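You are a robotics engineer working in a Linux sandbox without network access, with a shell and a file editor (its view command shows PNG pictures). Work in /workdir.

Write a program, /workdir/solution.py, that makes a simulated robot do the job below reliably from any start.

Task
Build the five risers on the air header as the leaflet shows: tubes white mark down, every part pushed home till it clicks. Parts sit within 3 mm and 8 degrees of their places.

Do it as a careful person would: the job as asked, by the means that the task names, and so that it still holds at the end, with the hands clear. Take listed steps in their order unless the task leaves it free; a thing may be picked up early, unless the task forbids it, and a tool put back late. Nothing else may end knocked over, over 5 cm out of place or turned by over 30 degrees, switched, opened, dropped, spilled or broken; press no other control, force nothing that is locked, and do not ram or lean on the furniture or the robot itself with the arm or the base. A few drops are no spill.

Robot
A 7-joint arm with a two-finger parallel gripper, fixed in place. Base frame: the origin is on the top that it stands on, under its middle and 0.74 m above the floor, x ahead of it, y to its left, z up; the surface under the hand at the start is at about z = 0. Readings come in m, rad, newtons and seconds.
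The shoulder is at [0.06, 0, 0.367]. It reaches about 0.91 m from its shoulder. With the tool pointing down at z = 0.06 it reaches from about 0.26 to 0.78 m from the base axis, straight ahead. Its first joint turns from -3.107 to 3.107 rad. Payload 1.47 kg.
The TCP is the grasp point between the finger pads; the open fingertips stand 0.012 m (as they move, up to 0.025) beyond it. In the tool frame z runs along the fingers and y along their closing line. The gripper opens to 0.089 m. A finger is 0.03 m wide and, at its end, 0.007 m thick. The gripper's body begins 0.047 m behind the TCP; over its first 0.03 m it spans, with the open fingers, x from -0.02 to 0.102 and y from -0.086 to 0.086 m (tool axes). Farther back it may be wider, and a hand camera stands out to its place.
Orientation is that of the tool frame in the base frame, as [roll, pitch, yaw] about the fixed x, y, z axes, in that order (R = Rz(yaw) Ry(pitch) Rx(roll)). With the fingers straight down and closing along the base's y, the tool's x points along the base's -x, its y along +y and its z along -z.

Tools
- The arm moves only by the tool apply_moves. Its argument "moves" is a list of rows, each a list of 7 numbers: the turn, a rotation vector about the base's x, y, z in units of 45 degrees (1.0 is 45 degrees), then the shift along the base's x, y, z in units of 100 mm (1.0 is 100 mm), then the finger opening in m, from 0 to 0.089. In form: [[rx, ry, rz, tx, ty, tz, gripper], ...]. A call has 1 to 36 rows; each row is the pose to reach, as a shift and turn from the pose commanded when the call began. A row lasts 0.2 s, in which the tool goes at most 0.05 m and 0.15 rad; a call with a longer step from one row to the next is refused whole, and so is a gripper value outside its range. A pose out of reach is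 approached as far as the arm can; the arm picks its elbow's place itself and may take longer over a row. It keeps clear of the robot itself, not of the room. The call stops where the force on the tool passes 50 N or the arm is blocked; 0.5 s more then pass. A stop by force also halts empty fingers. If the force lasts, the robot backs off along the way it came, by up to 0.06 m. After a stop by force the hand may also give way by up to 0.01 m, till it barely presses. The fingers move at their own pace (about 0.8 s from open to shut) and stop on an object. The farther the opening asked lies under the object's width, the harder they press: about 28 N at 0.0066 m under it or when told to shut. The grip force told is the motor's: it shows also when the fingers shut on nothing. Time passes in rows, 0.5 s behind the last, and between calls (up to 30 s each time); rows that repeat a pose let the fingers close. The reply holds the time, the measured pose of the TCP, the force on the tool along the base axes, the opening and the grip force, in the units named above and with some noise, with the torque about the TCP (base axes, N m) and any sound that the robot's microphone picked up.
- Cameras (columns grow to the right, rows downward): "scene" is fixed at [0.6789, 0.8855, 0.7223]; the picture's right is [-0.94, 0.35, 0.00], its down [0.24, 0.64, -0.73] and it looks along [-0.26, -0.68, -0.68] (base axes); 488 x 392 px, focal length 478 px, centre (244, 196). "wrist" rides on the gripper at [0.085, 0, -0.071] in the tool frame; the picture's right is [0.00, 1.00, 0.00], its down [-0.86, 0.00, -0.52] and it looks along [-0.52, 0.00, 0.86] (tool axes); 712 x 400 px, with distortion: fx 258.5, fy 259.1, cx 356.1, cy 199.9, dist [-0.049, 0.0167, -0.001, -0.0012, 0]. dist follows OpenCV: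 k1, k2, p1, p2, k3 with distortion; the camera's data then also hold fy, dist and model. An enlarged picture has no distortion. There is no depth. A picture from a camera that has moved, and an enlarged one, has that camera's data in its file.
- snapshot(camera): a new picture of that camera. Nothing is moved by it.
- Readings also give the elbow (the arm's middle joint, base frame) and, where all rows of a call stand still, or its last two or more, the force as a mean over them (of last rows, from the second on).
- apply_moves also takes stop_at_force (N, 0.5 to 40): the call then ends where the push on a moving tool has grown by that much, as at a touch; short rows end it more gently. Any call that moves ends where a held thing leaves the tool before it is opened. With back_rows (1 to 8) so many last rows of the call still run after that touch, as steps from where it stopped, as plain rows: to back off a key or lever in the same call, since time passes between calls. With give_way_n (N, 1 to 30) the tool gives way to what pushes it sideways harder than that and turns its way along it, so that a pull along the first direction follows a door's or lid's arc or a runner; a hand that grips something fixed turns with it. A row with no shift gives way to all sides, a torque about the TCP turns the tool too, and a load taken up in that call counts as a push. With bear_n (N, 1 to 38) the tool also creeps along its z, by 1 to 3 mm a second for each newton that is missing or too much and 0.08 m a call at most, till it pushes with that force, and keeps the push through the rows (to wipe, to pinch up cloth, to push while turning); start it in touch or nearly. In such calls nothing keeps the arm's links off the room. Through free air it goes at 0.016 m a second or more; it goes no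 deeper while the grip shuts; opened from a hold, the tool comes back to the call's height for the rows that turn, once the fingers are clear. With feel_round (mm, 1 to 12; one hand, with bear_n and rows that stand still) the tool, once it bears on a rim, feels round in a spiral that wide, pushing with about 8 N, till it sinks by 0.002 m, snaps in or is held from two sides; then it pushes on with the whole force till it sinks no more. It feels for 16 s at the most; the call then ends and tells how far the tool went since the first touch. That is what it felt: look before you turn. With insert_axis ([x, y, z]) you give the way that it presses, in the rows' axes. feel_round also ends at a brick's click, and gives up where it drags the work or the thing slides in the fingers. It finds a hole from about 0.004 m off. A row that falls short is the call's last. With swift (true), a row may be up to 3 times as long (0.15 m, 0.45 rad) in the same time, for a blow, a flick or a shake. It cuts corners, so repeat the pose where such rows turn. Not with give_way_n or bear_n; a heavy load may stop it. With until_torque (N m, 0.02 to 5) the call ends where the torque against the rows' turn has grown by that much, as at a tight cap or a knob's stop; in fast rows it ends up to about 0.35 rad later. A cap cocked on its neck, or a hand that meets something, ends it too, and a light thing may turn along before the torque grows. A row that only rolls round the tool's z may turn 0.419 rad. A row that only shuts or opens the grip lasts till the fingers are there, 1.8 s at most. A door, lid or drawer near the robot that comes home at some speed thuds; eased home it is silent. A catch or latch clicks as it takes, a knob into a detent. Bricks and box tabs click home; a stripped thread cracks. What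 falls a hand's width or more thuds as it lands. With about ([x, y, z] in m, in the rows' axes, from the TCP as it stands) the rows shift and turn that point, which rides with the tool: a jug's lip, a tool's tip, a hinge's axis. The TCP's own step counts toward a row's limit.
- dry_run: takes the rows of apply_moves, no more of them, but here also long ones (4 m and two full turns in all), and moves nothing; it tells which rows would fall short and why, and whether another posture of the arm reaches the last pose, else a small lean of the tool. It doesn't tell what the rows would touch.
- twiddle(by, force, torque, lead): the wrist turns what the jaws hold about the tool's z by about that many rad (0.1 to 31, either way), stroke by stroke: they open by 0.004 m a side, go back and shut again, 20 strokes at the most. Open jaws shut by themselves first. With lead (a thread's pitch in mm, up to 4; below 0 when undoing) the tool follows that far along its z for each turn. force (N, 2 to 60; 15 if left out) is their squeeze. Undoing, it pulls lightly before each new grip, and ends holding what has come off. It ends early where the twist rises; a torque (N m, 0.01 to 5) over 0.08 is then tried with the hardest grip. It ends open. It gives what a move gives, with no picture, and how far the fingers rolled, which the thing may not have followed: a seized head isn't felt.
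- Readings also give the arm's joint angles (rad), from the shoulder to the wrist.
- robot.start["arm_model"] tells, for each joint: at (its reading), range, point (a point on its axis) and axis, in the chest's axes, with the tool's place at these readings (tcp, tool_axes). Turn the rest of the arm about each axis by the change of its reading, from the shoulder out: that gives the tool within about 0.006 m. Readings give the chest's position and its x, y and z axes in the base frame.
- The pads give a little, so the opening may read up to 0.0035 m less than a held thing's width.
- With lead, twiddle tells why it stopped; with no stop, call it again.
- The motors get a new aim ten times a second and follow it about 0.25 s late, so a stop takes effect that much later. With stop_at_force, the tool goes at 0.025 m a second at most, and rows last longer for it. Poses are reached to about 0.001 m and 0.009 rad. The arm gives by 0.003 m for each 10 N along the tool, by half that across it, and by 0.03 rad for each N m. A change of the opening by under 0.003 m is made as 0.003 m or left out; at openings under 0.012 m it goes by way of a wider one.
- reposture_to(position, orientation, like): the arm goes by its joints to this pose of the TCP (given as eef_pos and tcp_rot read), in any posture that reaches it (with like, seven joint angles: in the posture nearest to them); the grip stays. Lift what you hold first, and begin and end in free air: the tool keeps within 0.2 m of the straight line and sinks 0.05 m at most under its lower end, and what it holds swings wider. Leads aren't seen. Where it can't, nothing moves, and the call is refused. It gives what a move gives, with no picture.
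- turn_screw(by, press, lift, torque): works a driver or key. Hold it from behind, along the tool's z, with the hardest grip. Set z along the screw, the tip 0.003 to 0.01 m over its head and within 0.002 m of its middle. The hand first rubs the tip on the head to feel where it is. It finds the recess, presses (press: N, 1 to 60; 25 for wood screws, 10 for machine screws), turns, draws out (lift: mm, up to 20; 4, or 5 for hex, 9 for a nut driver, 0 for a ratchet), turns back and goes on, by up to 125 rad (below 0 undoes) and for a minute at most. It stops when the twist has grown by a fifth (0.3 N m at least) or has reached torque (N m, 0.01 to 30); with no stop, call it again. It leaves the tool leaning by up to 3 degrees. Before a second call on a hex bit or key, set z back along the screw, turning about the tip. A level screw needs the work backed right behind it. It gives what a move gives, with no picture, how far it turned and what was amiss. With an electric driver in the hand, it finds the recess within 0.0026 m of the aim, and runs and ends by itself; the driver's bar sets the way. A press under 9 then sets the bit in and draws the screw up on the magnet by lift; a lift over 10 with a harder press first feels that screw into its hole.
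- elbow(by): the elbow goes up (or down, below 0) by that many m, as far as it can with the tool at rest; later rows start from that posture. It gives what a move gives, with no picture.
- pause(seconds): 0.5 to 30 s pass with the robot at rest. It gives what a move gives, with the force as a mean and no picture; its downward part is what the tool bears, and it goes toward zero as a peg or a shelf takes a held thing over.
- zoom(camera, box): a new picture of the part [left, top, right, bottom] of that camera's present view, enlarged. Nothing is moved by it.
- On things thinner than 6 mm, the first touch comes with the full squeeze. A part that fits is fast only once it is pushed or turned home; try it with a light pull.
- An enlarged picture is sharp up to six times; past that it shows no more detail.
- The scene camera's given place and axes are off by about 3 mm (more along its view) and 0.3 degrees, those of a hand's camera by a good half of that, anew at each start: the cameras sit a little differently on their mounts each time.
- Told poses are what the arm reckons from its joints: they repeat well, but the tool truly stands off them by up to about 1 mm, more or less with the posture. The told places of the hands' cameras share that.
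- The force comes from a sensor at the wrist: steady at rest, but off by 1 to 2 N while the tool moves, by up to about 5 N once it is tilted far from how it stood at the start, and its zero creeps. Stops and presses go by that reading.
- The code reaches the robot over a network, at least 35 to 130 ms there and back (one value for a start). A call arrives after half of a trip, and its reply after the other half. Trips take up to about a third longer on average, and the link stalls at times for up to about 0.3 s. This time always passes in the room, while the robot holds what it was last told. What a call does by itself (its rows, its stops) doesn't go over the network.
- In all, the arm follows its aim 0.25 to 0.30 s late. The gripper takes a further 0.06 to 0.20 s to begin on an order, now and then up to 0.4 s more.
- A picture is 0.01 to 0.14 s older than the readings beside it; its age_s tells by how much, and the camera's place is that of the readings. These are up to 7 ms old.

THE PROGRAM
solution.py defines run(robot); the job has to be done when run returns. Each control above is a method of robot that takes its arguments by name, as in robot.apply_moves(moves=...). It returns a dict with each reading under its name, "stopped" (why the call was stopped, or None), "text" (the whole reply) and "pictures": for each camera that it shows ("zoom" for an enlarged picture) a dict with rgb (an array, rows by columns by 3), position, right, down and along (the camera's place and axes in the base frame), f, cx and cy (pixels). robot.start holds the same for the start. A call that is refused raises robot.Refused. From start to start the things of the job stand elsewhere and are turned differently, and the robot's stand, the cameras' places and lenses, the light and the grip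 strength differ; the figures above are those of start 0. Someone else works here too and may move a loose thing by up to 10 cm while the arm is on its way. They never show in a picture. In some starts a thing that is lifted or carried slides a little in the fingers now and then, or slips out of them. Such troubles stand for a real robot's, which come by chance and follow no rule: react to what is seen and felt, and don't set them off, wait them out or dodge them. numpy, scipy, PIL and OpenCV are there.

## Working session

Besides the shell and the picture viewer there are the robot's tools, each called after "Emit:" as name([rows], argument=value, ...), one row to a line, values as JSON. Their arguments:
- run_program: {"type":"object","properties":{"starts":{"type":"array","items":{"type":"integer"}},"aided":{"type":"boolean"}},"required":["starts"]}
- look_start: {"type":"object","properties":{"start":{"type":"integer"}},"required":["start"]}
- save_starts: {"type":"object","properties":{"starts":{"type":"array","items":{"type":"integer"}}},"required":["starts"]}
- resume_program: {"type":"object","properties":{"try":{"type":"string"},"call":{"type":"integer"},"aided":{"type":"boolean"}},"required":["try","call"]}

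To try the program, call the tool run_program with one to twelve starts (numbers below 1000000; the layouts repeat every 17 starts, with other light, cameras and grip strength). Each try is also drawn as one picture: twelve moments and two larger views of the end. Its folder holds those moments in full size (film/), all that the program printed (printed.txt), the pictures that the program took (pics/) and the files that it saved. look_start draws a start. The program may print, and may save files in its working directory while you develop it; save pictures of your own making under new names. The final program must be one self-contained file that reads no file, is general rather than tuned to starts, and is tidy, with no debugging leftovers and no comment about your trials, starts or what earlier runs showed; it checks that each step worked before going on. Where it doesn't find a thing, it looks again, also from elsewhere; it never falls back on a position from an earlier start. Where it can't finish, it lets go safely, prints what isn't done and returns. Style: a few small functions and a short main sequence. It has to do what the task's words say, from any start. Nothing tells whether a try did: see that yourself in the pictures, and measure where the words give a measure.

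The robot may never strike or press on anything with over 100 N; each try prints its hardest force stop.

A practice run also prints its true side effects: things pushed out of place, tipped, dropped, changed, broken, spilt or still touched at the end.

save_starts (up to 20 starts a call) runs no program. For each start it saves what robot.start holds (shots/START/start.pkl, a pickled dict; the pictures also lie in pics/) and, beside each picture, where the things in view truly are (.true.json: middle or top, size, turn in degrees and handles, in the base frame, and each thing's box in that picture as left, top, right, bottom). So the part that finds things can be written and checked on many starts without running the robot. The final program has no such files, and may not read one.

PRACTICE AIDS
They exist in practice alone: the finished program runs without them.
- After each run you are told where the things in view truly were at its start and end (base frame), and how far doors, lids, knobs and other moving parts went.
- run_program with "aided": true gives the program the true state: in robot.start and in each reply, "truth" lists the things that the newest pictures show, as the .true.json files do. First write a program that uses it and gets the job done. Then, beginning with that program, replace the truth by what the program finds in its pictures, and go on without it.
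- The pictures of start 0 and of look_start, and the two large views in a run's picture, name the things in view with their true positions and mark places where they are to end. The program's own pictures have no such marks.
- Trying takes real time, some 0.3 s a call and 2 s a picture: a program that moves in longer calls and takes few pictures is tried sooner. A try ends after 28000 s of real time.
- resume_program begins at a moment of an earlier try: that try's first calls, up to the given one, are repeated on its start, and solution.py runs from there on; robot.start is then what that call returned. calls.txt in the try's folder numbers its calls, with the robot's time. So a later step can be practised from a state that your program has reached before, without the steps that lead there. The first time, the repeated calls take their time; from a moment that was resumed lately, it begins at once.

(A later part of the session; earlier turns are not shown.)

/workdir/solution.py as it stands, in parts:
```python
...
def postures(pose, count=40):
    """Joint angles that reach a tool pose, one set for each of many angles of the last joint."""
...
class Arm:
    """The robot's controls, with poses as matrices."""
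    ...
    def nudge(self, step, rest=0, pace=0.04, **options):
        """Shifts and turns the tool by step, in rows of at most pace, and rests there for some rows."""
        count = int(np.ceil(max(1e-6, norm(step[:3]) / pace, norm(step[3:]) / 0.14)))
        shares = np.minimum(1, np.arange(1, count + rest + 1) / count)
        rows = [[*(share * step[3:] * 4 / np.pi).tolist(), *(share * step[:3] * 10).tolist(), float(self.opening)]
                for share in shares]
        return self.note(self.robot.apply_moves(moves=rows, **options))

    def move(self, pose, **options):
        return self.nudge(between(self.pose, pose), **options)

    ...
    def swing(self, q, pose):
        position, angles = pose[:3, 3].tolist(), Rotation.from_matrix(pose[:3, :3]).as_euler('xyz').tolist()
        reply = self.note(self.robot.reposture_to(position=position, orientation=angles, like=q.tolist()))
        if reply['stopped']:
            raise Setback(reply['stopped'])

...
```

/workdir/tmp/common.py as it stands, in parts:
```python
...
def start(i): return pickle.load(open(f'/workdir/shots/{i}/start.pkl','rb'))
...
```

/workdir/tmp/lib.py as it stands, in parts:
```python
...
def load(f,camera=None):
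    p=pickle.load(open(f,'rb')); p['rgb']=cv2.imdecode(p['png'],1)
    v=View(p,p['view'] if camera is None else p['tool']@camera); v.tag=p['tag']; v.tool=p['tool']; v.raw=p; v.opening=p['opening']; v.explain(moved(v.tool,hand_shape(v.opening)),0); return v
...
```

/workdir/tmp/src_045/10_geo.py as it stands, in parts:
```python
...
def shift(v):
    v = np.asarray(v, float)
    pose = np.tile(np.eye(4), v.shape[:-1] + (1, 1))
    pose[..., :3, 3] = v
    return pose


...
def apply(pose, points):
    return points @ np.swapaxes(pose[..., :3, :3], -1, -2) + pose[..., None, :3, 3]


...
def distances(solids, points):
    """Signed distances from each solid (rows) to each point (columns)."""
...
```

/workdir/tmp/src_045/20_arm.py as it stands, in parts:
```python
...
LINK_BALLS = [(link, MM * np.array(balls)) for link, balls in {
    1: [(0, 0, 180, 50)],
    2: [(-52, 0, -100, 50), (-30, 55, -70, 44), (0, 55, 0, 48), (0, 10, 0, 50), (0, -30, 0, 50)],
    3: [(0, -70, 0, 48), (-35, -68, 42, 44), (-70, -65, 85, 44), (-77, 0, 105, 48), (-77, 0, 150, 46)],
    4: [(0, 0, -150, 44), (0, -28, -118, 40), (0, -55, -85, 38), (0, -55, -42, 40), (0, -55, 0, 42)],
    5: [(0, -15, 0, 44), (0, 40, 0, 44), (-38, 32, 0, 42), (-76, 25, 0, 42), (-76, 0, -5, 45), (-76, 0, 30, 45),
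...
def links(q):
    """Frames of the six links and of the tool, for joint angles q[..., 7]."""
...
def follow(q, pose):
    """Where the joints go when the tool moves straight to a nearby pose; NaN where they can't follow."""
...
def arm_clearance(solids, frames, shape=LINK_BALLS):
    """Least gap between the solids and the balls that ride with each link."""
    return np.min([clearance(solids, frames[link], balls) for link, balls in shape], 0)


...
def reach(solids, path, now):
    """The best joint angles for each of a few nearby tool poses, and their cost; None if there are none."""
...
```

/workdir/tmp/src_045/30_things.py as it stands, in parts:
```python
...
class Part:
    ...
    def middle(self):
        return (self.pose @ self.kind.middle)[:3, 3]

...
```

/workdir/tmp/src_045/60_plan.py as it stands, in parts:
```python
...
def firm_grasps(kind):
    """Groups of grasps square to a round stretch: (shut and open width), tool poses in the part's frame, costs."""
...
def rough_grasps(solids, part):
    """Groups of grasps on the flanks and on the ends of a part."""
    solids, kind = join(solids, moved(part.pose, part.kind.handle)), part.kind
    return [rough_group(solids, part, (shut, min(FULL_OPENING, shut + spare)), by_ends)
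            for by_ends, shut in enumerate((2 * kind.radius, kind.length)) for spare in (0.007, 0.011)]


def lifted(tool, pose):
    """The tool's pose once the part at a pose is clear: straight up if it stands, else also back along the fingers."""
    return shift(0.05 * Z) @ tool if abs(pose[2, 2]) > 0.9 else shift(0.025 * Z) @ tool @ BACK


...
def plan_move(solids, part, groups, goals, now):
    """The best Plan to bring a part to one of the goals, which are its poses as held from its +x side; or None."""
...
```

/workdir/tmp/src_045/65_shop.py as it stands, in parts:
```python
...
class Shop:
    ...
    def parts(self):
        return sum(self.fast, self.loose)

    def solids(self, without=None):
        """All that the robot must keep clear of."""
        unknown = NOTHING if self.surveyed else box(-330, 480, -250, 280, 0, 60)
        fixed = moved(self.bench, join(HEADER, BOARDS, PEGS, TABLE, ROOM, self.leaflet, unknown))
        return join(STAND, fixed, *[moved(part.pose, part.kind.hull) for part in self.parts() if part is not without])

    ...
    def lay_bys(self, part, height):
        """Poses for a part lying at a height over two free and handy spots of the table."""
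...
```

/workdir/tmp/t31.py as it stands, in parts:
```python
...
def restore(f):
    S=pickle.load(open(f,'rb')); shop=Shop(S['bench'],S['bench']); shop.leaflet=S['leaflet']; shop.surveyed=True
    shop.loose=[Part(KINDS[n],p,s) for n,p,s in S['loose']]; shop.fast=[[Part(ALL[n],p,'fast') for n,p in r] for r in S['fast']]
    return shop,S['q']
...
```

```bash
cd /workdir; python tmp/sum.py 045
```

```text
##### runs/045_start21
 137  78 search ['dust plug']
 190 108   move aside ['dust plug']
 197 114   look v054 resting dust plug [-1.5 -0.3 -0. ][0.  0.  1.7] share 0.27
 201 117     move_aside t=125 [ 740.5 -393.1  108.2] F [0.1, 0.0, 0.0] T [-0.01, 0.03, 0.02] o 0.0 ['stopped in row 17: the held thing left the tool; the commanded pose is now the measured one']
 201 117 search ['dust plug']
 342 233 == P3 long tube
 375 252   in FELT [-2.   2.7 -3.7] F [-5.0, -4.7, 11.7]
 462 335 == P5 white valve
 463 335   move aside ['white valve']
 487 352 search ['white valve']
 525 380   found white valve [ 381 -409   10] t90
 530 380 == P5 white valve
 558 398   look v105 held white valve [-0.3 -0.5  1.2][ 9.8 -1.6  2.2] share 0.37
 566 404   look v107 seated white valve [-0.4  0.7  0. ][-0.1 -0.2 25. ] share 0.41
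 692 517 == P4 red valve
 692 517   move aside ['red valve']
 706 526 SETBACK in add_part the red valve could not be gripped
 706 526 search ['red valve']
 741 551   found red valve [ 856 -243   10] t90
 745 551 == P4 red valve
 745 551   move aside ['red valve']
 784 568 search ['red valve']
 797 586   sight v141 berth resting red valve [ 510.9 -260.3  142. ] share 0.35
 812 593   found red valve [ 309 -402   10] t90
1080 814 == P5 silencer
1103 836   look v173 held silencer [-1.   0.1  0.3][-0.1 -0.3  0.2] share 0.29
1122 855 == P2 coupler
1138 870     carry t=1309 [ 438.5 -162.6   81.2] F [-0.3, -0.6, -0.4] T [0.05, 0.01, -0.04] o 0.0 ['heard: thud', 'stopped: the held thing left the tool; the commanded pose is now the measured one']
1138 870 SETBACK in add_part the part slipped out of the fingers
1138 870 search ['coupler']
1157 896   found coupler [ 366 -123   10] t90
1158 896 == P2 coupler
1182 916     carry t=1365 [ 349.8 -146.9  119.5] F [-0.6, -0.7, -0.2] T [0.04, 0.0, 0.01] o 0.0 ['stopped: the held thing left the tool; the commanded pose is now the measured one']
1182 916 SETBACK in add_part the part slipped out of the fingers
1182 916 search ['coupler']
1189 927   sight v193 berth resting coupler [ 370.9 -260.4  220. ] share 0.28
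1201 945   found coupler [ 311 -203   10] t90
1251 986 == P4 coupler
1300 1033     carry t=1529 [ 432.  -409.    82.9] F [-0.3, -0.2, 0.0] T [0.01, -0.03, 0.01] o 0.0 ['stopped: the held thing left the tool; the commanded pose is now the measured one']
1300 1033 SETBACK in add_part the part slipped out of the fingers
1319 1062   found dust plug [ 394 -372   10] t0
1355 1101   look v227 resting dust plug [-0.6 -0.3 -0. ][-0.   0.  -2.3] share 0.25
1365 1109     carry t=1624 [ 520.3 -308.2  254.2] F [-0.3, -0.8, -0.3] T [0.06, -0.02, 0.03] o 0.006 ['heard: thud']
1365 1110     carry t=1624 [ 520.6 -308.4  254.5] F [-0.5, -0.5, -0.4] T [0.02, -0.05, 0.04] o 0.0 ['stopped: the held thing left the tool; the commanded pose is now the measured one']
1365 1110 SETBACK in add_part the part slipped out of the fingers
1380 1135   found dust plug [ 319 -329    9] t90
1417 1170 END [0, 0, 0, 0, 0] sim 1696
felt 4 tracefail 0 peaks 12 33
##### runs/045_start24
 146  81 search []
 162  82   move aside ['red valve', 'green valve']
 196  97 search ['red valve']
 262 125   move aside ['green valve']
 294 141 search ['green valve']
 418 255 == P3 long tube
 451 273   in FELT [ 2.8 -0.7 -3.4] F [-3.8, 5.9, 7.8]
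 556 361 == P5 white valve
 596 392   look v096 seated white valve [-0.8  0.8 -0.6][ -0.2   0.2 -15.2] share 0.46
 627 417 == P3 end cap
 627 417   move aside ['end cap']
 657 435 search ['end cap']
 694 458   found end cap [ 409 -357   10] t90
 699 458 == P3 end cap
 710 468 SETBACK in add_part the end cap could not be gripped
 710 468 search ['end cap']
 740 494   found end cap [ 439 -316   10] t90
 840 582 == P4 red valve
 864 600   look v138 fast long tube [0. 0. 0.][0. 0. 0.] share 0.25
1239 926 == P4 dust plug
1273 957 END [0, 0, 0, 0, 0] sim 1542
felt 2 tracefail 0 peaks 14 30
##### runs/045_start27
 168  79 search []
 179  80   move aside ['red valve', 'green valve', 'end cap']
 205  98 search ['red valve']
 237 123   sight v054 known resting coupler [ 630.2 -528.1    9.9] share 0.09
 272 123   move aside ['green valve', 'end cap']
 299 137 search ['green valve']
 331 162   move aside ['end cap']
 360 179 search ['end cap']
 546 359 == P5 white valve
 546 359   move aside ['white valve']
 571 374 search ['white valve']
 612 403   found white valve [ 531 -134   10] t90
 615 403 == P5 white valve
 615 403   move aside ['white valve']
 641 419     lay_down t=626 [ 576.4 -155.    49.9] F [0.1, 0.7, -0.5] T [-0.13, -0.02, -0.04] o 0.0 ['stopped in row 23: the held thing left the tool; the commanded pose is now the measured one']
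 641 419 SETBACK in add_part the part slipped out of the fingers
 641 419 search ['white valve']
 660 435   sight v122 berth resting white valve [ 579.2 -311.5  112.5] share 0.27
 693 443   found white valve [ 566 -142   10] t90
 701 443 == P5 white valve
 715 453     fetch t=678 [ 563.  -134.6   52.4] F [0.2, 0.2, -0.2] T [-0.03, 0.02, 0.01] o 0.0 ['stopped in row 5: the held thing left the tool; the commanded pose is now the measured one']
 715 453 SETBACK in add_part the part slipped out of the fingers
 715 453 search ['white valve']
 758 480   found white valve [ 567 -144   10] t90
 761 480 == P5 white valve
 794 506   look v143 seated white valve [ 0.7  0.2 -0.3][  0.2   0.2 -15.2] share 0.45
1106 774 == P1 gauge
1119 785     carry t=1204 [ 382.5 -172.2  201.1] F [0.1, 0.1, -0.5] T [-0.01, 0.02, 0.02] o 0.0123 ['heard: thud', 'stopped: the held thing left the tool; the commanded pose is now the measured one']
1119 785 SETBACK in add_part the part slipped out of the fingers
1119 785 search ['gauge']
1147 814   found gauge [ 360 -183   22] t0
1325 986 == P2 coupler
1430 1091 END [0, 0, 0, 0, 0] sim 1658
felt 1 tracefail 0 peaks 11 30
##### runs/045_start28
 149  78 search []
 167  79   move aside ['red valve']
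 204  97 search ['red valve']
 436 287 == P5 white valve
 485 312   look v078 seated white valve [ 0.1 -0.  -0.1][-0.2  0.1 30. ] share 0.51
 490 319   look v079 seated white valve [-0.6  0.3 -0.6][-0. -0. 21.] share 0.48
 658 458 == P2 red valve
 687 479   look v096 held red valve [-0.7  0.   0.3][ 0.1  1.  -0.1] share 0.20
 995 752 == P2 coupler
 996 752   move aside ['coupler']
1026 769 search ['coupler']
1048 796   found coupler [582 -39  10] t90
1127 863 == P2 dust plug
1162 896 END [0, 0, 0, 0, 0] sim 1391
felt 1 tracefail 0 peaks 13 31
##### runs/045_start32
 147  77 search []
 161  78   move aside ['coupler']
 192  95 search ['coupler']
 439 311 == P5 white valve
 461 328   look v080 held white valve [-0.4 -0.7  0.5][10.  -0.8  1.8] share 0.36
 469 334   look v082 seated white valve [-0.2 -0.2 -0.7][ 0.  -0.  24.9] share 0.43
 496 358 == P3 end cap
 496 358   move aside ['end cap']
 520 373 search ['end cap']
 549 400   found end cap [570 -20  10] t90
 876 684 == P5 silencer
 876 684   move aside ['silencer']
 904 702 search ['silencer']
 928 729   found silencer [572 -39  10] t95
 929 729 == P5 silencer
 952 746   look v148 held silencer [-0.6  0.1  0.5][-0.1 -0.3  0.1] share 0.29
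1022 803 == P4 coupler
1022 803   move aside ['coupler']
1051 818 search ['coupler']
1072 845   found coupler [568 -20  10] t90
1157 920 == P4 dust plug
1187 949 END [0, 0, 0, 0, 0] sim 1449
felt 3 tracefail 0 peaks 15 34
##### runs/045_start37
 136  78 search []
 154  79   move aside ['dust plug']
 178  91 search ['dust plug']
 309 180 == P2 long tube
 340 197   in FELT [-2.2 -3.1 -3.4] F [1.1, 5.9, 6.8]
 561 400 == P2 red valve
 579 416   look v091 fast long tube [0. 0. 0.][0. 0. 0.] share 0.25
 610 445 == P4 red valve
 611 445   move aside ['red valve']
 641 469 search ['red valve']
 691 496   found red valve [488 358  10] t90
1094 848 == P4 dust plug
1134 885 END [0, 0, 0, 0, 0] sim 1376
felt 2 tracefail 0 peaks 14 27
##### runs/045_start57
 139  84 search []
 161  85   move aside ['coupler', 'silencer', 'dust plug']
 194 103 search ['coupler']
 211 119   sight v050 known resting silencer [ 361.2 -522.2    9.6] share 0.11
 250 129   move aside ['silencer', 'dust plug']
 286 148 search ['silencer']
 318 174   move aside ['dust plug']
 352 198 search ['dust plug']
 554 386 == P5 white valve
 575 401   look v102 held white valve [ 0.  -0.8  0.4][-9.5 -0.5 -3.3] share 0.34
 647 466 == P3 end cap
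 647 466   move aside ['end cap']
 670 483 search ['end cap']
 712 509   found end cap [ 142 -523   10] t90
 820 605 == P2 red valve
 867 629   in FELT [-3.5 -0.8 -2.1] F [5.8, -2.6, 9.8]
 969 726 == P1 gauge
 983 737     carry t=1110 [ 119.3 -536.8   87.6] F [0.8, -1.1, 0.6] T [0.18, 0.13, 0.02] o 0.0 ['stopped: the held thing left the tool; the commanded pose is now the measured one']
 983 737 SETBACK in add_part the part slipped out of the fingers
 983 737 search ['gauge']
1012 766   found gauge [  37 -605   22] t180
1013 766   move aside ['gauge']
1025 773   look v161 resting gauge [-0.2  0.4 -0. ][ 0. -0.  0.] share 0.03
1025 773 search ['gauge']
1045 799   found gauge [  82 -646   22] t180
1046 799   move aside ['gauge']
1082 824 search ['gauge']
1108 851   found gauge [ 149 -581   21] t90
1225 956 == P5 silencer
1252 979   look v200 held silencer [-0.8 -0.1  0.3][ 0.1 -0.7 -0.2] share 0.24
1272 998 == P4 coupler
1432 1148 END [0, 0, 0, 0, 0] sim 1717
felt 1 tracefail 0 peaks 11 33
##### runs/045_start64
 184  77 search []
 199  78   move aside ['white valve', 'coupler']
 228  97 search ['white valve']
 289 126   move aside ['coupler']
 322 143 search ['coupler']
 678 463 == P2 red valve
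 680 463   move aside ['red valve', 'red valve']
 723 486 search ['red valve']
 758 510   found red valve [417 361  11] t90
 827 569 == P4 red valve
 827 569   move aside ['red valve']
 835 576   look v123 resting red valve [0. 0. 0.][-0. -0.  0.] share 0.01
 835 576 SETBACK in add_part the red valve is not where it was thought to be
 835 576 search ['red valve']
 861 604   found red valve [ 305 -158   11] t90
 863 604 == P4 red valve
 919 634   in FELT [ 0.   2.5 -2.4] F [-5.9, -8.4, 8.0]
 923 637   look v139 seated red valve [ 0.1  0.1 -0.5][  0.1   0.  -31. ] share 0.46
1121 824 == P5 silencer
1143 844   look v163 held silencer [-0.5 -0.1  0.4][ 0.1 -0.2 -0.2] share 0.26
1294 975 == P4 dust plug
1294 975   move aside ['dust plug']
1319 996 search ['dust plug']
1338 1025   found dust plug [404 327   9] t90
1413 1072 END [0, 0, 0, 0, 0] sim 1657
felt 3 tracefail 0 peaks 12 31
```

View /workdir/runs/045_start21/film.png

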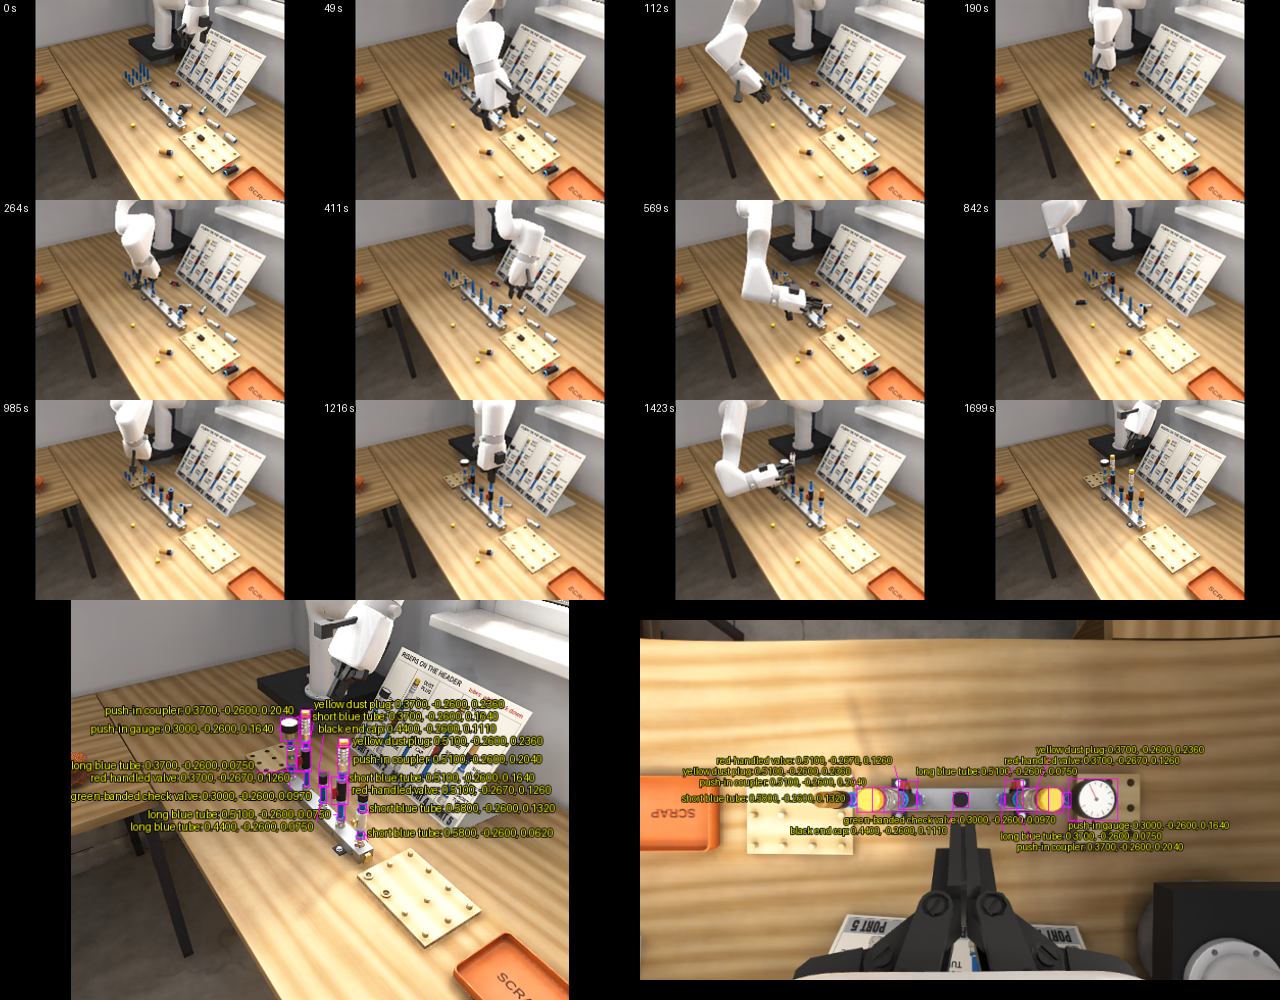

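```bash
cd /workdir; awk '$2>=358 && $2<=505' runs/045_start27/log.txt | cut -c1-220; echo; awk '$2>=108 && $2<=118' runs/045_start21/log.txt | cut -c1-220;  awk '$2>=517 && $2<=527' runs/045_start21/log.txt | cut -c1-220; echo; awk '$2>=458 && $2<=468' runs/045_start24/log.txt | cut -c1-220
```

```text
 545 358     bear_down t=521 [ 431.1 -161.6  139.1] F [0.2, 0.0, 0.2] T [-0.01, 0.02, 0.0] o 0.0 
 545 358   pressed from z 139.3 peak 14 click
 546 359 == P5 white valve
 546 359   move aside ['white valve']
 549 359   go for white valve at [ 743.  -301.8    9.8] b-120 sk0 t30 r-0 cost 4.1 jaws [20.8 30.8]
 553 364   look v101 resting white valve [-0.2  0.2 -0.4][ 0.  -0.1 -0.7] share 0.60
 554 365     take_hold t=533 [ 736.2 -282.6   32. ] F [0.6, 0.3, 0.2] T [-0.03, 0.06, -0.05] o 0.0308 
 555 366     take_hold t=534 [ 736.1 -283.4   32.1] F [0.36, 0.54, 0.23] T [-0.09, 0.05, -0.06] o 0.0207 
 555 366   held, opening 0.0207
 570 372     lay_down t=549 [ 540.7 -116.4   34.1] F [0.2, 0.2, -0.2] T [-0.01, 0.01, -0.01] o 0.0207 
 571 374 search ['white valve']
 612 403   detect v102-v113 ['white valve'] 12 s
 612 403   found white valve [ 531 -134   10] t90
 615 403 == P5 white valve
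 615 403   move aside ['white valve']
 618 403   go for white valve at [ 530.6 -134.2    9.8] b-120 sk0 t30 r-0 cost 3.0 jaws [20.8 30.8]
 629 411   look v114 resting white valve [ 0.4  0.1 -0.3][-0.3  0.1  0.5] share 0.60
 630 412     take_hold t=611 [ 524.2 -145.5   31.6] F [0.5, 0.5, -0.1] T [-0.08, 0.05, -0.03] o 0.0308 
 631 413     take_hold t=613 [ 524.3 -145.5   31.8] F [0.47, 0.38, -0.08] T [-0.06, 0.02, -0.02] o 0.0207 
 631 413   held, opening 0.0207
 641 419     lay_down t=626 [ 576.4 -155.    49.9] F [0.1, 0.7, -0.5] T [-0.13, -0.02, -0.04] o 0.0 ['stopped in row 23: the held thing left the tool; the commanded pose is now the measured one']
 641 419 SETBACK in add_part the part slipped out of the fingers
 641 419 search ['white valve']
 660 435   sight v122 berth resting white valve [ 579.2 -311.5  112.5] share 0.27
 693 443   detect v115-v126 ['white valve'] 23 s
 693 443   found white valve [ 566 -142   10] t90
 701 443 == P5 white valve
 702 443   go for white valve at [ 565.6 -141.6    9.9] b60 sk0 t30 r0 cost 4.2 jaws [20.8 30.8]
 712 450   look v127 resting white valve [ 0.1 -0.  -0.4][0.6 0.2 0.1] share 0.60
 713 451     take_hold t=675 [ 559.5 -126.2   32.3] F [0.3, 0.1, 0.1] T [-0.03, 0.02, 0.02] o 0.0311 
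 714 452     take_hold t=677 [ 559.5 -126.2   32.4] F [0.16, 0.28, 0.18] T [-0.03, 0.0, 0.01] o 0.0207 
 714 452   held, opening 0.0207
 715 453     fetch t=678 [ 563.  -134.6   52.4] F [0.2, 0.2, -0.2] T [-0.03, 0.02, 0.01] o 0.0 ['stopped in row 5: the held thing left the tool; the commanded pose is now the measured one']
 715 453 SETBACK in add_part the part slipped out of the fingers
 715 453 search ['white valve']
 758 480   detect v128-v139 ['white valve'] 11 s
 758 480   found white valve [ 567 -144   10] t90
 761 480 == P5 white valve
 761 480   go for white valve at [ 566.9 -144.1    9.7] b60 sk0 t30 r0 cost 4.3 jaws [20.8 30.8]
 771 488   look v140 resting white valve [-0.2 -0.2 -0.1][ 0.2  0.  -0.3] share 0.63
 773 489     take_hold t=731 [ 562.1 -131.3   31.9] F [0.4, 0.4, -0.4] T [-0.03, 0.05, 0.04] o 0.0305 
 773 490     take_hold t=732 [ 562.1 -131.3   32. ] F [0.28, 0.36, -0.25] T [-0.04, 0.03, 0.03] o 0.0207 
 773 490   held, opening 0.0207
 787 500   look v141 held white valve [-0.7 -0.   0.2][ 0. -0. -0.] share 0.34
 788 501   look v142 fast short tube [1.  1.2 0.2][0. 0. 0.] share 0.54
 790 502     insert t=749 [ 559.8 -322.4  102.9] F [0.8, 0.4, -0.4] T [-0.06, 0.02, 0.0] o 0.0207 
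 791 503     insert t=751 [ 560.3 -321.6   86.2] F [-0.1, -0.8, 0.4] T [-0.09, 0.01, -0.06] o 0.0207 
 791 503   in direct [-0.1  0.2  1. ] F [-0.1, -0.8, 0.4]
 792 504     let_go t=753 [ 560.9 -321.7   86. ] F [0.03, 0.02, 0.05] T [-0.04, -0.06, -0.05] o 0.0308 
 793 505     let_go t=756 [ 516.3 -348.1  115.3] F [0.7, 0.4, 0.0] T [-0.06, 0.02, 0.0] o 0.0308 

 187 108   detect v042-v053 ['dust plug'] 1 s
 187 108   found dust plug [ 775 -401   10] t100
 190 108   move aside ['dust plug']
 191 108   go for dust plug at [ 775.5 -400.6    9.9] b-135 sk0 t35 r-0 cost 6.4 jaws [17.5 27.5]
 197 114   look v054 resting dust plug [-1.5 -0.3 -0. ][0.  0.  1.7] share 0.27
 198 115     take_hold t=120 [ 774.1 -401.6   34.8] F [0.1, -0.7, 0.6] T [0.07, 0.07, 0.05] o 0.0271 
 199 116     take_hold t=121 [ 774.4 -401.    34.5] F [0.09, -0.04, 0.21] T [0.02, 0.0, 0.04] o 0.018 
 199 116   held, opening 0.018
 201 117     move_aside t=125 [ 740.5 -393.1  108.2] F [0.1, 0.0, 0.0] T [-0.01, 0.03, 0.02] o 0.0 ['stopped in row 17: the held thing left the tool; the commanded pose is now the measured one']
 201 117 search ['dust plug']
 692 517 == P4 red valve
 692 517   move aside ['red valve']
 695 517   go for red valve at [ 855.4 -243.5   10.3] b-90 sk-90 t51 r0 cost 8.0 jaws [56. 67.]
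 701 523   look v120 resting red valve [ 0.  -0.1 -0.3][ 0.1 -0.   1. ] share 0.55
 703 524     take_hold t=760 [ 850.2 -241.3   32.4] F [-0.3, -0.3, -0.1] T [0.0, -0.01, 0.06] o 0.0665 ['the forearm leant on something, up to 14 N']
 704 525     take_hold t=761 [ 850.3 -241.4   32.6] F [-0.37, -0.19, -0.12] T [-0.01, 0.0, 0.04] o 0.0665 ['the forearm leant on something, up to 14 N']
 706 526     take_hold t=764 [ 801.9 -240.4   66.9] F [-0.3, -0.1, -0.2] T [-0.01, -0.01, 0.03] o 0.0665 ['the forearm leant on something, up to 14 N']
 706 526 SETBACK in add_part the red valve could not be gripped
 706 526 search ['red valve']

 694 458   detect v101-v112 ['end cap'] 6 s
 694 458   found end cap [ 409 -357   10] t90
 699 458 == P3 end cap
 700 458   go for end cap at [ 409.  -357.4   10.4] b60 sk0 t30 r0 cost 3.5 jaws [20.8 30.8]
 706 464   look v113 resting end cap [-0.1 -0.5 -0.1][ 0.1  0.  -0.9] share 0.63
 708 465     take_hold t=736 [ 409.3 -356.2   32.9] F [0.3, 0.7, 0.5] T [-0.06, 0.06, -0.03] o 0.0304 
 708 466     take_hold t=737 [ 409.4 -356.1   32.9] F [0.39, 0.66, 0.48] T [-0.06, 0.07, -0.04] o 0.0 
 709 467     take_hold t=739 [ 409.4 -356.2   32.9] F [0.41, 0.65, 0.47] T [-0.05, 0.07, -0.03] o 0.0307 
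 710 468     take_hold t=742 [ 410.  -325.7   85. ] F [0.4, 0.5, 0.3] T [-0.06, 0.08, -0.04] o 0.0307 
 710 468 SETBACK in add_part the end cap could not be gripped
 710 468 search ['end cap']
```

```bash
cd /workdir; grep -h "" /dev/null; grep -c "leant" runs/*/log.txt | grep -v ":0"; grep "leant" runs/0[34]*/log.txt | cut -c1-230; echo; cat runs/04[5]*/log.txt | grep -o "\['.*" | sed 's/[0-9.]\+/N/g' | sort | uniq -c | sort -rn | cut -c1-250 | head -40
```

```text
runs/045_start21/log.txt:3
runs/045_start21/log.txt: 703 524     take_hold t=760 [ 850.2 -241.3   32.4] F [-0.3, -0.3, -0.1] T [0.0, -0.01, 0.06] o 0.0665 ['the forearm leant on something, up to 14 N']
runs/045_start21/log.txt: 704 525     take_hold t=761 [ 850.3 -241.4   32.6] F [-0.37, -0.19, -0.12] T [-0.01, 0.0, 0.04] o 0.0665 ['the forearm leant on something, up to 14 N']
runs/045_start21/log.txt: 706 526     take_hold t=764 [ 801.9 -240.4   66.9] F [-0.3, -0.1, -0.2] T [-0.01, -0.01, 0.03] o 0.0665 ['the forearm leant on something, up to 14 N']

    158 ['heard: snap']
     13 ['red valve']
     11 ['dust plug']
     11 ['coupler']
      9 ['end cap']
      8 ['white valve']
      8 ['red valve'] N s
      8 ['green valve', 'gauge', 'red valve'] N s
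      7 ['dust plug'] N s
      7 ['coupler'] N s
      6 ['gauge']
      5 ['white valve'] N s
      5 ['the tool went since the first touch: [-N, N, -N]', 'stopped in row N: it sank and bears again, or is held from two sides; the commanded pose is now the measured one']
      5 ['the tool went since the first touch: [-N, -N, -N]']
      5 ['end cap'] N s
      4 ['stopped: the held thing left the tool; the commanded pose is now the measured one']
      4 ['gauge'] N s
      3 ['the tool went since the first touch: [-N, N, -N]']
      3 ['the forearm leant on something, up to N N']
      3 ['stopped in row N: the held thing left the tool; the commanded pose is now the measured one']
      3 ['silencer']
      3 ['green valve']
      2 ['the tool went since the first touch: [-N, N, -N]', 'heard: snap', 'stopped in row N: it sank and bears again, or is held from two sides; the commanded pose is now the measured one']
      2 ['silencer'] N s
      2 ['heard: thud', 'stopped: the held thing left the tool; the commanded pose is now the measured one']
      2 ['green valve'] N s
      1 ['white valve', 'coupler']
      1 ['the tool went since the first touch: [N, N, N]']
      1 ['the tool went since the first touch: [N, N, -N]']
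      1 ['the tool went since the first touch: [N, -N, -N]']
      1 ['the tool went since the first touch: [N, -N, -N]', 'stopped in row N: it sank and bears again, or is held from two sides; the commanded pose is now the measured one']
      1 ['silencer', 'dust plug']
      1 ['red valve', 'red valve']
      1 ['red valve', 'green valve']
      1 ['red valve', 'green valve', 'end cap']
      1 ['heard: thud']
      1 ['green valve', 'end cap']
      1 ['coupler', 'silencer', 'dust plug']
```

```bash
cd /workdir; ls runs/045_start21 | grep -v "^[vis][0-9]" ; ls runs/045_start21/film; grep -n "" runs/045_start21/calls.txt | sed -n 515,530p | cut -c1-200; cat tmp/t31.py
```

```text
calls.txt
film
film.png
log.txt
pics
printed.txt
solution.py
00_0s.png
01_49s.png
02_112s.png
03_190s.png
04_264s.png
05_411s.png
06_569s.png
07_842s.png
08_985s.png
09_1216s.png
10_1423s.png
11_1699s.png
515:515 747.4 s apply_moves
516:516 748.4 s apply_moves
517:517 751.5 s apply_moves
518:518 752.9 s reposture_to
519:519 754.1 s reposture_to
520:520 755.6 s reposture_to
521:521 756.4 s apply_moves
522:522 756.4 s zoom
523:523 760.0 s apply_moves
524:524 760.8 s apply_moves
525:525 764.0 s apply_moves
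526:526 765.2 s apply_moves
527:527 766.6 s reposture_to
528:528 767.9 s reposture_to
529:529 768.7 s apply_moves
530:530 768.7 s zoom
from lib import *
def restore(f):
    S=pickle.load(open(f,'rb')); shop=Shop(S['bench'],S['bench']); shop.leaflet=S['leaflet']; shop.surveyed=True
    shop.loose=[Part(KINDS[n],p,s) for n,p,s in S['loose']]; shop.fast=[[Part(ALL[n],p,'fast') for n,p in r] for r in S['fast']]
    return shop,S['q']
def stats(path,shop):
    q=np.concatenate([np.linspace(a,b,2+int(np.linalg.norm(b-a)/.05)) for a,b in zip(path,path[1:])]); P=links(q)[6][:,:3,3]
    return P[:,2].mean(),P[:,2].max()-max(P[0,2],P[-1,2]),np.linalg.norm(np.diff(P,axis=0),axis=1).sum()/np.linalg.norm(P[-1]-P[0]),np.abs(np.diff(q,axis=0)).max(1).sum(),P[:,2].max()
def job(f):
    shop,q=restore(f)
    if not shop.unfinished(): return
    r=min(shop.unfinished(),key=lambda r:shop.seat(r)[2,3]+shop.to_come(r)[0].length); kind=shop.to_come(r)[0]; seat=shop.seat(r)
    parts=sorted([p for p in shop.loose if p.kind is kind],key=Part(kind,seat).distance)
    if not parts: return
    part=parts[0]; t=time.time(); plan=plan_move(shop.solids(part),part,firm_grasps(kind),NEARLY_HOME@seat@turn(Z,circle(24)),q); tp=time.time()-t
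    if not plan: return
    tool=part.pose@plan.grasp; q0=plan.pick_q
    for p in (tool,lifted(tool,part.pose)): q0=follow(q0,p)[0]
    o=plan.jaws[0]; shape=LINK_BALLS+[(6,finger_balls(o)),(6,palm_balls(o)+(0,0,0,.003)),(6,part.skin(tool))]
    P=Passage(shop.solids(part),shape,q0,plan.place_q); a=stats(P.route(),shop); t=time.time(); path=P.low_route(); t=time.time()-t
    return (*a,*stats(path,shop),len(path),t,tp,plan.cost),f,kind.name
if __name__=='__main__':
    from multiprocessing import Pool
    F=sorted(glob.glob('runs/03[457]_*/s[0-9]*.pkl'))[::int(sys.argv[1])]
    with Pool(2) as pool: R=[r for r in pool.map(job,F,1) if r]
    M=A([r[0] for r in R]); np.set_printoptions(precision=2,suppress=True,linewidth=200)
    print(len(R),'meanz over stretch joint maxz | same low | n t tplan cost'); print(M.mean(0)); print(np.percentile(M,90,axis=0)); print(M.max(0))
    for r in sorted(R,key=lambda r:-r[0][6])[:5]: print(A(r[0]),r[1][5:],r[2])
```

```bash
cd /workdir; export OMP_NUM_THREADS=1 OPENBLAS_NUM_THREADS=1; ls runs/045_start21/pics | head; ls runs/045_start21/s5*; cat > tmp/t41.py <<'E'
from t31 import *
shop,q=restore('runs/045_start21/s517.pkl')
v=pickle.load(open('runs/045_start21/v120.pkl','rb')); q=v['q']; T=v['tool']
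print(q.round(2),T[:3,3],T[:3,2]); 
for p in shop.parts(): 
    if p.state!='racked': print(p.kind.name,p.state,p.middle.round(3))
S=shop.solids()
for s in (0,.5,.9,1):
    q=follow(q,T@shift(s*.06*Z))[0]; F=links(q); print(s,q.round(2))
    for link,balls in LINK_BALLS:
        P=apply(F[link],balls[:,:3]); D=distances(S,P)-balls[:,3]
        i,j=np.unravel_index(D.argmin(),D.shape); print('  ',link,j,P[j].round(3),'gap %.3f'%D.min(),S[i]['pose'][:3,3].round(3),S[i]['half'].round(3))
E
python tmp/t41.py
```

```text
000_scene.json
000_scene.png
000_wrist.json
000_wrist.png
001_zoom.json
001_zoom.png
005_zoom.json
005_zoom.png
010_zoom.json
010_zoom.png
runs/045_start21/s517.pkl
runs/045_start21/s526.pkl
runs/045_start21/s551.pkl
runs/045_start21/s568.pkl
runs/045_start21/s593.pkl
[-0.58  1.27  0.4   1.36  0.02 -0.3  -0.51] [ 0.802 -0.238  0.068] [ 0.773 -0.113 -0.624]
gauge resting [ 0.52  -0.207  0.018]
silencer resting [ 0.667 -0.388  0.01 ]
red valve resting [ 0.855 -0.243  0.01 ]
coupler resting [ 0.493 -0.158  0.01 ]
coupler resting [ 0.649 -0.134  0.01 ]
dust plug resting [ 0.477 -0.427  0.009]
dust plug resting [ 0.683 -0.434  0.009]
port fast [ 0.301 -0.26   0.049]
short tube fast [ 0.301 -0.26   0.062]
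green valve fast [ 0.301 -0.26   0.097]
port fast [ 0.371 -0.26   0.049]
long tube fast [ 0.371 -0.26   0.075]
red valve fast [ 0.371 -0.26   0.126]
port fast [ 0.441 -0.26   0.049]
long tube fast [ 0.441 -0.26   0.075]
end cap fast [ 0.441 -0.26   0.111]
port fast [ 0.511 -0.26   0.049]
long tube fast [ 0.511 -0.26   0.075]
port fast [ 0.581 -0.26   0.049]
short tube fast [ 0.581 -0.26   0.062]
white valve fast [ 0.581 -0.26   0.097]
0 [-0.58  1.27  0.39  1.35  0.02 -0.3  -0.51]
   1 0 [ 0.204 -0.094  0.42 ] gap 0.060 [0.06  0.    0.262] [0.062 0.062 0.162]
   2 0 [ 0.214 -0.101  0.423] gap 0.073 [0.06  0.    0.262] [0.062 0.062 0.162]
   3 2 [ 0.389 -0.232  0.348] gap 0.151 [ 0.371 -0.26   0.126] [0.01  0.01  0.028]
   4 4 [ 0.552 -0.213  0.149] gap 0.010 [ 0.581 -0.26   0.097] [0.01  0.01  0.025]
   5 0 [ 0.569 -0.18   0.164] gap 0.038 [ 0.581 -0.26   0.097] [0.01  0.01  0.025]
0.5 [-0.53  1.4   0.38  1.14  0.02 -0.22 -0.51]
   1 0 [ 0.213 -0.089  0.398] gap 0.065 [0.06  0.    0.262] [0.062 0.062 0.162]
   2 0 [ 0.224 -0.096  0.4  ] gap 0.078 [0.06  0.    0.262] [0.062 0.062 0.162]
   3 2 [ 0.4   -0.224  0.319] gap 0.125 [ 0.371 -0.26   0.126] [0.01  0.01  0.028]
   4 4 [ 0.575 -0.216  0.13 ] gap -0.007 [ 0.581 -0.26   0.097] [0.01  0.01  0.025]
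   5 0 [ 0.592 -0.183  0.145] gap 0.027 [ 0.581 -0.26   0.097] [0.01  0.01  0.025]
0.9 [-0.48  1.52  0.37  0.91  0.02 -0.13 -0.51]
   1 0 [ 0.22  -0.082  0.375] gap 0.068 [0.06  0.    0.262] [0.062 0.062 0.162]
   2 0 [ 0.232 -0.088  0.376] gap 0.081 [0.06  0.    0.262] [0.062 0.062 0.162]
   3 2 [ 0.405 -0.214  0.29 ] gap 0.100 [ 0.371 -0.26   0.126] [0.01  0.01  0.028]
   4 4 [ 0.594 -0.219  0.115] gap -0.009 [ 0.581 -0.26   0.097] [0.01  0.01  0.025]
   5 0 [ 0.611 -0.186  0.13 ] gap 0.026 [ 0.581 -0.26   0.097] [0.01  0.01  0.025]
1 [-0.46  1.56  0.37  0.84  0.02 -0.1  -0.51]
   1 0 [ 0.221 -0.08   0.368] gap 0.068 [0.06  0.    0.262] [0.062 0.062 0.162]
   2 0 [ 0.233 -0.085  0.368] gap 0.081 [0.06  0.    0.262] [0.062 0.062 0.162]
   3 2 [ 0.405 -0.21   0.282] gap 0.093 [ 0.371 -0.26   0.126] [0.01  0.01  0.028]
   4 4 [ 0.598 -0.22   0.112] gap -0.008 [ 0.581 -0.26   0.097] [0.01  0.01  0.025]
   5 0 [ 0.615 -0.187  0.127] gap 0.027 [ 0.581 -0.26   0.097] [0.01  0.01  0.025]
```

View /workdir/runs/045_start21/film/06_569s.png

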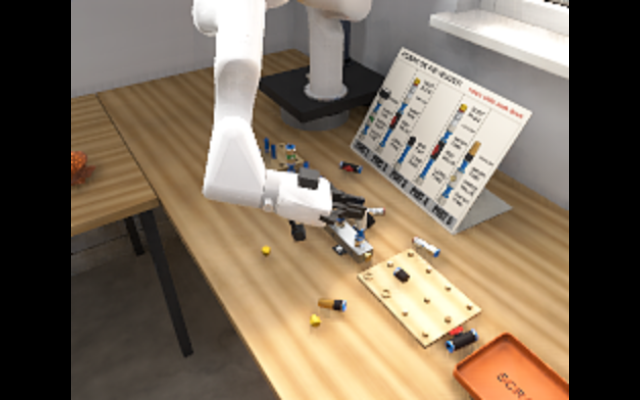

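```bash
cd /workdir; export OMP_NUM_THREADS=1 OPENBLAS_NUM_THREADS=1; cat >> tmp/t41.py <<'E'
print('----')
part=[p for p in shop.loose if p.kind.name=='red valve'][0]; q0=v['q']; tool=T@shift(.06*Z); S=shop.solids(part)
path=[T,tool,lifted(tool,part.pose)]
q=q0
for p in path:
    q,good=follow(q,p); print(q.round(2),good,arm_clearance(S,links(q)))
r=reach(S,path,restore('runs/045_start21/s517.pkl')[1]); print(r and r[0].round(2), r and arm_clearance(S,links(r[0])))
for k in range(3):
    plan=plan_move(S,part,firm_grasps(part.kind)+rough_grasps(S,part),shop.lay_bys(part,.0015),q0); print(plan and (plan.cost,plan.pick_q.round(2),(part.pose@plan.grasp)[:3,2].round(2)))
v=pickle.load(open('runs/045_start21/v133.pkl','rb')); print(v['tag'],v['q'].round(2),v['tool'][:3,2])
E
python tmp/t41.py | sed -n '/----/,$p'; awk '$2>=551 && $2<=568' runs/045_start21/log.txt | cut -c1-220; sed -n 186,222p src/20_arm.py; sed -n '/^def circle/,+3p' src/10_geo.py
```

```text
----
[-0.58  1.27  0.39  1.35  0.02 -0.3  -0.51] True 0.010453696727752683
[-0.46  1.56  0.37  0.84  0.03 -0.1  -0.51] True -0.008254871338605883
[-0.58  1.2   0.39  1.41  0.04 -0.29 -0.5 ] True 0.026353861570358274
[[-0.61  1.29  0.5   1.34  0.25 -0.3  -0.8 ]
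 [-0.43  1.56  0.37  0.82  0.29 -0.09 -0.75]
 [-0.61  1.22  0.52  1.38  0.36 -0.29 -0.89]] [0.03  0.014 0.03 ]
(np.float64(7.374695642255934), array([-0.62,  1.3 ,  0.51,  1.35,  0.24, -0.32, -0.8 ]), array([ 0.78, -0.11, -0.62]))
(np.float64(7.395300577443233), array([-0.63,  1.3 ,  0.52,  1.35,  0.22, -0.32, -0.8 ]), array([ 0.78, -0.11, -0.61]))
(np.float64(7.374661281001388), array([-0.63,  1.3 ,  0.52,  1.35,  0.22, -0.32, -0.8 ]), array([ 0.78, -0.11, -0.61]))
stand_off [-0.56  1.25  0.45  1.31  0.4  -0.22 -0.89] [ 0.744 -0.095 -0.661]
 741 551   detect v121-v132 ['red valve'] 18 s
 741 551   found red valve [ 856 -243   10] t90
 745 551 == P4 red valve
 745 551   move aside ['red valve']
 749 551   go for red valve at [ 855.5 -243.4   10.4] b90 sk-90 t49 r-0 cost 7.8 jaws [56. 67.]
 758 557   look v133 resting red valve [ 0.2 -0.3 -0.3][0.  0.  0.3] share 0.55
 760 558     take_hold t=809 [ 849.3 -241.2   29.4] F [-0.2, 0.0, -0.2] T [-0.02, -0.01, 0.02] o 0.0665 
 761 559     take_hold t=811 [ 849.7 -241.4   29.9] F [-0.25, -0.25, -0.01] T [0.02, -0.01, 0.06] o 0.0559 
 761 559   held, opening 0.0559
 782 566     lay_down t=828 [ 330.4 -414.1   30.9] F [-0.3, -0.5, -0.3] T [0.06, -0.02, 0.01] o 0.0559 
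 784 568 search ['red valve']

    def is_free(self, *corners):
        return all(np.array_equal(self.free_part(a, b), b) for a, b in zip(corners, corners[1:]))

    def grow(self, tree, target):
        branch = min(tree, key=lambda nodes: norm(nodes[-1] - target))
        tree.append(branch + [self.free_part(branch[-1], target)])
        return tree[-1][-1]

    def route(self):
        """Corners of a free joint-space path: straight if possible, else from two random trees."""
        start, goal = self.ends
        if self.is_free(start, goal):
            return [start, goal]
        trees = [[start]], [[goal]]
        for attempt in range(500):
            near = start + RANDOM.random() * (goal - start) + RANDOM.normal(size=7) * min(1, 0.25 + 0.01 * attempt)
            near[1] *= RANDOM.uniform(0.3, 1)
            reached = self.grow(trees[attempt % 2], np.clip(near, LOW, HIGH))
            if np.array_equal(self.grow(trees[1 - attempt % 2], reached), reached):
                nodes, path, i = trees[0][-1] + trees[1][-1][-2::-1], [start], 0
                while i < len(nodes) - 1:
                    i = next(k for k in range(len(nodes) - 1, i, -1) if k == i + 1 or self.is_free(nodes[i], nodes[k]))
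                    path.append(nodes[i])
                return path
        raise Setback('no free way for the arm')

    def low_route(self):
        """A route for carrying, bent bit by bit so that the hand stays low and near the straight line."""
        corners, (first, last) = self.route(), links(self.ends)[6][:, :2, 3]
        path = [q for a, b in zip(corners, corners[1:])
                for q in np.linspace(a, b, 2 + int(norm(b - a) / 0.6))[:-1]] + corners[-1:]

        def cost(a, b):
            hand = links(np.linspace(a, b, 7)[1::2])[6][..., :3, 3]
            share = np.clip((hand[..., :2] - first) @ unit(last - first), 0, norm(last - first))
            aside = norm(hand[..., :2] - first - share[..., None] * unit(last - first), axis=-1)
def circle(count):
    return np.arange(count) * 2 * np.pi / count
```

```bash
cd /workdir; cat src/*.py > solution.py; cat >> solution.py <<'E'

def run(robot):
    np.set_printoptions(precision=2, suppress=True, linewidth=200)
    robot.start['pictures'] = {c: robot.snapshot(camera=c)['pictures'][c] for c in ('scene', 'wrist')}
    arm = Arm(robot); arm.opening = 0.067
    print('after reposture', arm.q, arm.pose[:3, 3])
    T = arm.pose
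    arm.nudge(np.zeros(6)); print('after nudge', arm.q)
    arm.nudge(np.zeros(6), rest=5); print('after rest', arm.q)
    up = shift(0.04 * Z) @ T
    arm.move(up); print('up', arm.q)
    Q = postures(up); Q = Q[norm(Q[:, :4] - arm.q[:4], axis=1) < 0.6]
    for q7 in (-0.8, -1.1, -1.4, -0.8, -0.5):
        q = Q[np.abs(Q[:, 6] - q7).argmin()]
        arm.swing(q, up); a = arm.q; arm.nudge(np.zeros(6)); b = arm.q
        print('like', q, 'got', a, 'then', b)
    Q = postures(T); Q = Q[norm(Q[:, :4] - arm.q[:4], axis=1) < 0.6]
    for q7 in (-0.8, -1.1, -0.8):
        q = Q[np.abs(Q[:, 6] - q7).argmin()]
        arm.swing(q, T); a = arm.q; arm.nudge(np.zeros(6)); b = arm.q
        print('like', q, 'got', a, 'then', b)
    arm.move(T @ shift(0.03 * Z), stop_at_force=5, pace=0.005); print('in', arm.q, 'model', follow(b, arm.pose)[0], arm.reply['text'][-200:])
E
python -m py_compile solution.py
```

```text
(no output)
```

Emit:
resume_program(try="045_start21", call=520)

```text
start 21: the program ran to its end; ended at 777 s after 22 calls; force stops 0; side effects: none; picture: runs/046_start21/film.png
truly, at the start (base frame, m): short blue tube middle [0.138, -0.289, 0.031], turned 0.0 degrees; green-banded check valve middle [0.561, -0.112, 0.01], turned -155.0 degrees; short blue tube middle [0.178, -0.289, 0.031], turned 0.0 degrees; push-in gauge middle [0.519, -0.207, 0.018], turned 21.0 degrees; long blue tube middle [0.138, -0.199, 0.044], turned 0.0 degrees; red-handled valve middle [0.322, -0.097, 0.012], turned 122.0 degrees; short blue tube middle [0.218, -0.289, 0.031], turned 0.0 degrees; push-in coupler middle [0.648, -0.133, 0.01], turned -79.0 degrees; yellow dust plug middle [0.776, -0.401, 0.01], turned 9.0 degrees; long blue tube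 middle [0.178, -0.199, 0.044], turned 0.0 degrees; black end cap middle [0.688, -0.238, 0.02], turned 93.0 degrees; long blue tube middle [0.218, -0.199, 0.044], turned 0.0 degrees; red-handled valve middle [0.848, -0.243, 0.012], turned -7.0 degrees; short blue tube middle [0.138, -0.244, 0.031], turned 0.0 degrees; push-in coupler middle [0.492, -0.158, 0.01], turned 148.0 degrees; yellow dust plug middle [0.477, -0.426, 0.01], turned 149.0 degrees
truly, at the end (base frame, m): short blue tube middle [0.138, -0.289, 0.031], turned 0.0 degrees; green-banded check valve middle [0.3, -0.26, 0.097], turned 166.0 degrees; short blue tube middle [0.178, -0.289, 0.031], turned 0.0 degrees; push-in gauge middle [0.519, -0.207, 0.018], turned 21.0 degrees; long blue tube middle [0.51, -0.26, 0.075], turned 164.0 degrees; red-handled valve middle [0.37, -0.267, 0.126], turned 0.0 degrees; short blue tube middle [0.58, -0.26, 0.062], turned -156.0 degrees; yellow dust plug middle [0.68, -0.434, 0.009], turned -102.0 degrees; long blue tube middle [0.44, -0.26, 0.075], turned 64.0 degrees; black end cap middle [0.44, -0.26, 0.111], turned 150.0 degrees; long blue tube middle [0.37, -0.26, 0.075], turned 0.0 degrees; red-handled valve middle [0.848, -0.243, 0.012], turned -7.0 degrees; short blue tube middle [0.138, -0.244, 0.031], turned 0.0 degrees; push-in coupler middle [0.492, -0.158, 0.01], turned 148.0 degrees; yellow dust plug middle [0.477, -0.426, 0.01], turned 149.0 degrees; short blue tube middle [0.178, -0.244, 0.031], turned 0.0 degrees
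after reposture [-0.58  1.27  0.4   1.35  0.02 -0.3  -0.51] [ 0.8  -0.24  0.07]
after nudge [-0.58  1.27  0.4   1.36  0.02 -0.3  -0.51]
after rest [-0.58  1.27  0.4   1.36  0.02 -0.3  -0.51]
up [-0.58  1.16  0.38  1.43  0.04 -0.28 -0.49]
like [-0.61  1.17  0.48  1.42  0.31 -0.28 -0.8 ] got [-0.58  1.16  0.38  1.44  0.04 -0.28 -0.49] then [-0.58  1.16  0.38  1.44  0.04 -0.28 -0.49]
like [-0.62  1.19  0.57  1.38  0.55 -0.28 -1.1 ] got [-0.62  1.19  0.56  1.39  0.51 -0.28 -1.05] then [-0.62  1.19  0.55  1.39  0.51 -0.28 -1.05]
like [-0.64  1.21  0.65  1.32  0.79 -0.29 -1.39] got [-0.64  1.21  0.63  1.34  0.73 -0.29 -1.31] then [-0.64  1.21  0.63  1.34  0.73 -0.28 -1.31]
like [-0.61  1.17  0.48  1.42  0.31 -0.28 -0.8 ] got [-0.6   1.18  0.49  1.41  0.37 -0.28 -0.87] then [-0.61  1.18  0.49  1.41  0.37 -0.28 -0.87]
like [-0.59  1.16  0.39  1.44  0.06 -0.27 -0.51] got [-0.61  1.18  0.49  1.41  0.37 -0.28 -0.87] then [-0.61  1.18  0.49  1.41  0.37 -0.28 -0.87]
like [-0.61  1.29  0.5   1.34  0.25 -0.3  -0.8 ] got [-0.61  1.29  0.52  1.33  0.31 -0.3  -0.87] then [-0.61  1.29  0.52  1.33  0.31 -0.3  -0.87]
like [-0.63  1.31  0.6   1.31  0.48 -0.31 -1.1 ] got [-0.61  1.29  0.52  1.33  0.31 -0.3  -0.87] then [-0.61  1.29  0.52  1.33  0.31 -0.3  -0.87]
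like [-0.61  1.29  0.5   1.34  0.25 -0.3  -0.8 ] got [-0.61  1.29  0.52  1.33  0.31 -0.3  -0.87] then [-0.61  1.29  0.52  1.33  0.31 -0.3  -0.87]
in [-0.53  1.4   0.47  1.12  0.31 -0.22 -0.85] model [-0.53  1.4   0.47  1.12  0.32 -0.22 -0.86] 853]
elbow: [0.328, -0.1311, 0.3701]
joints allow a turn about the tool's z of: [4.887, -3.84]
chest position: [-0.0002, 0.0001, 0.3669]
chest axes: [[1.0, 0.0, 0.0], [0.0, 1.0, 0.0], [0.0, 0.0, 1.0]]
```

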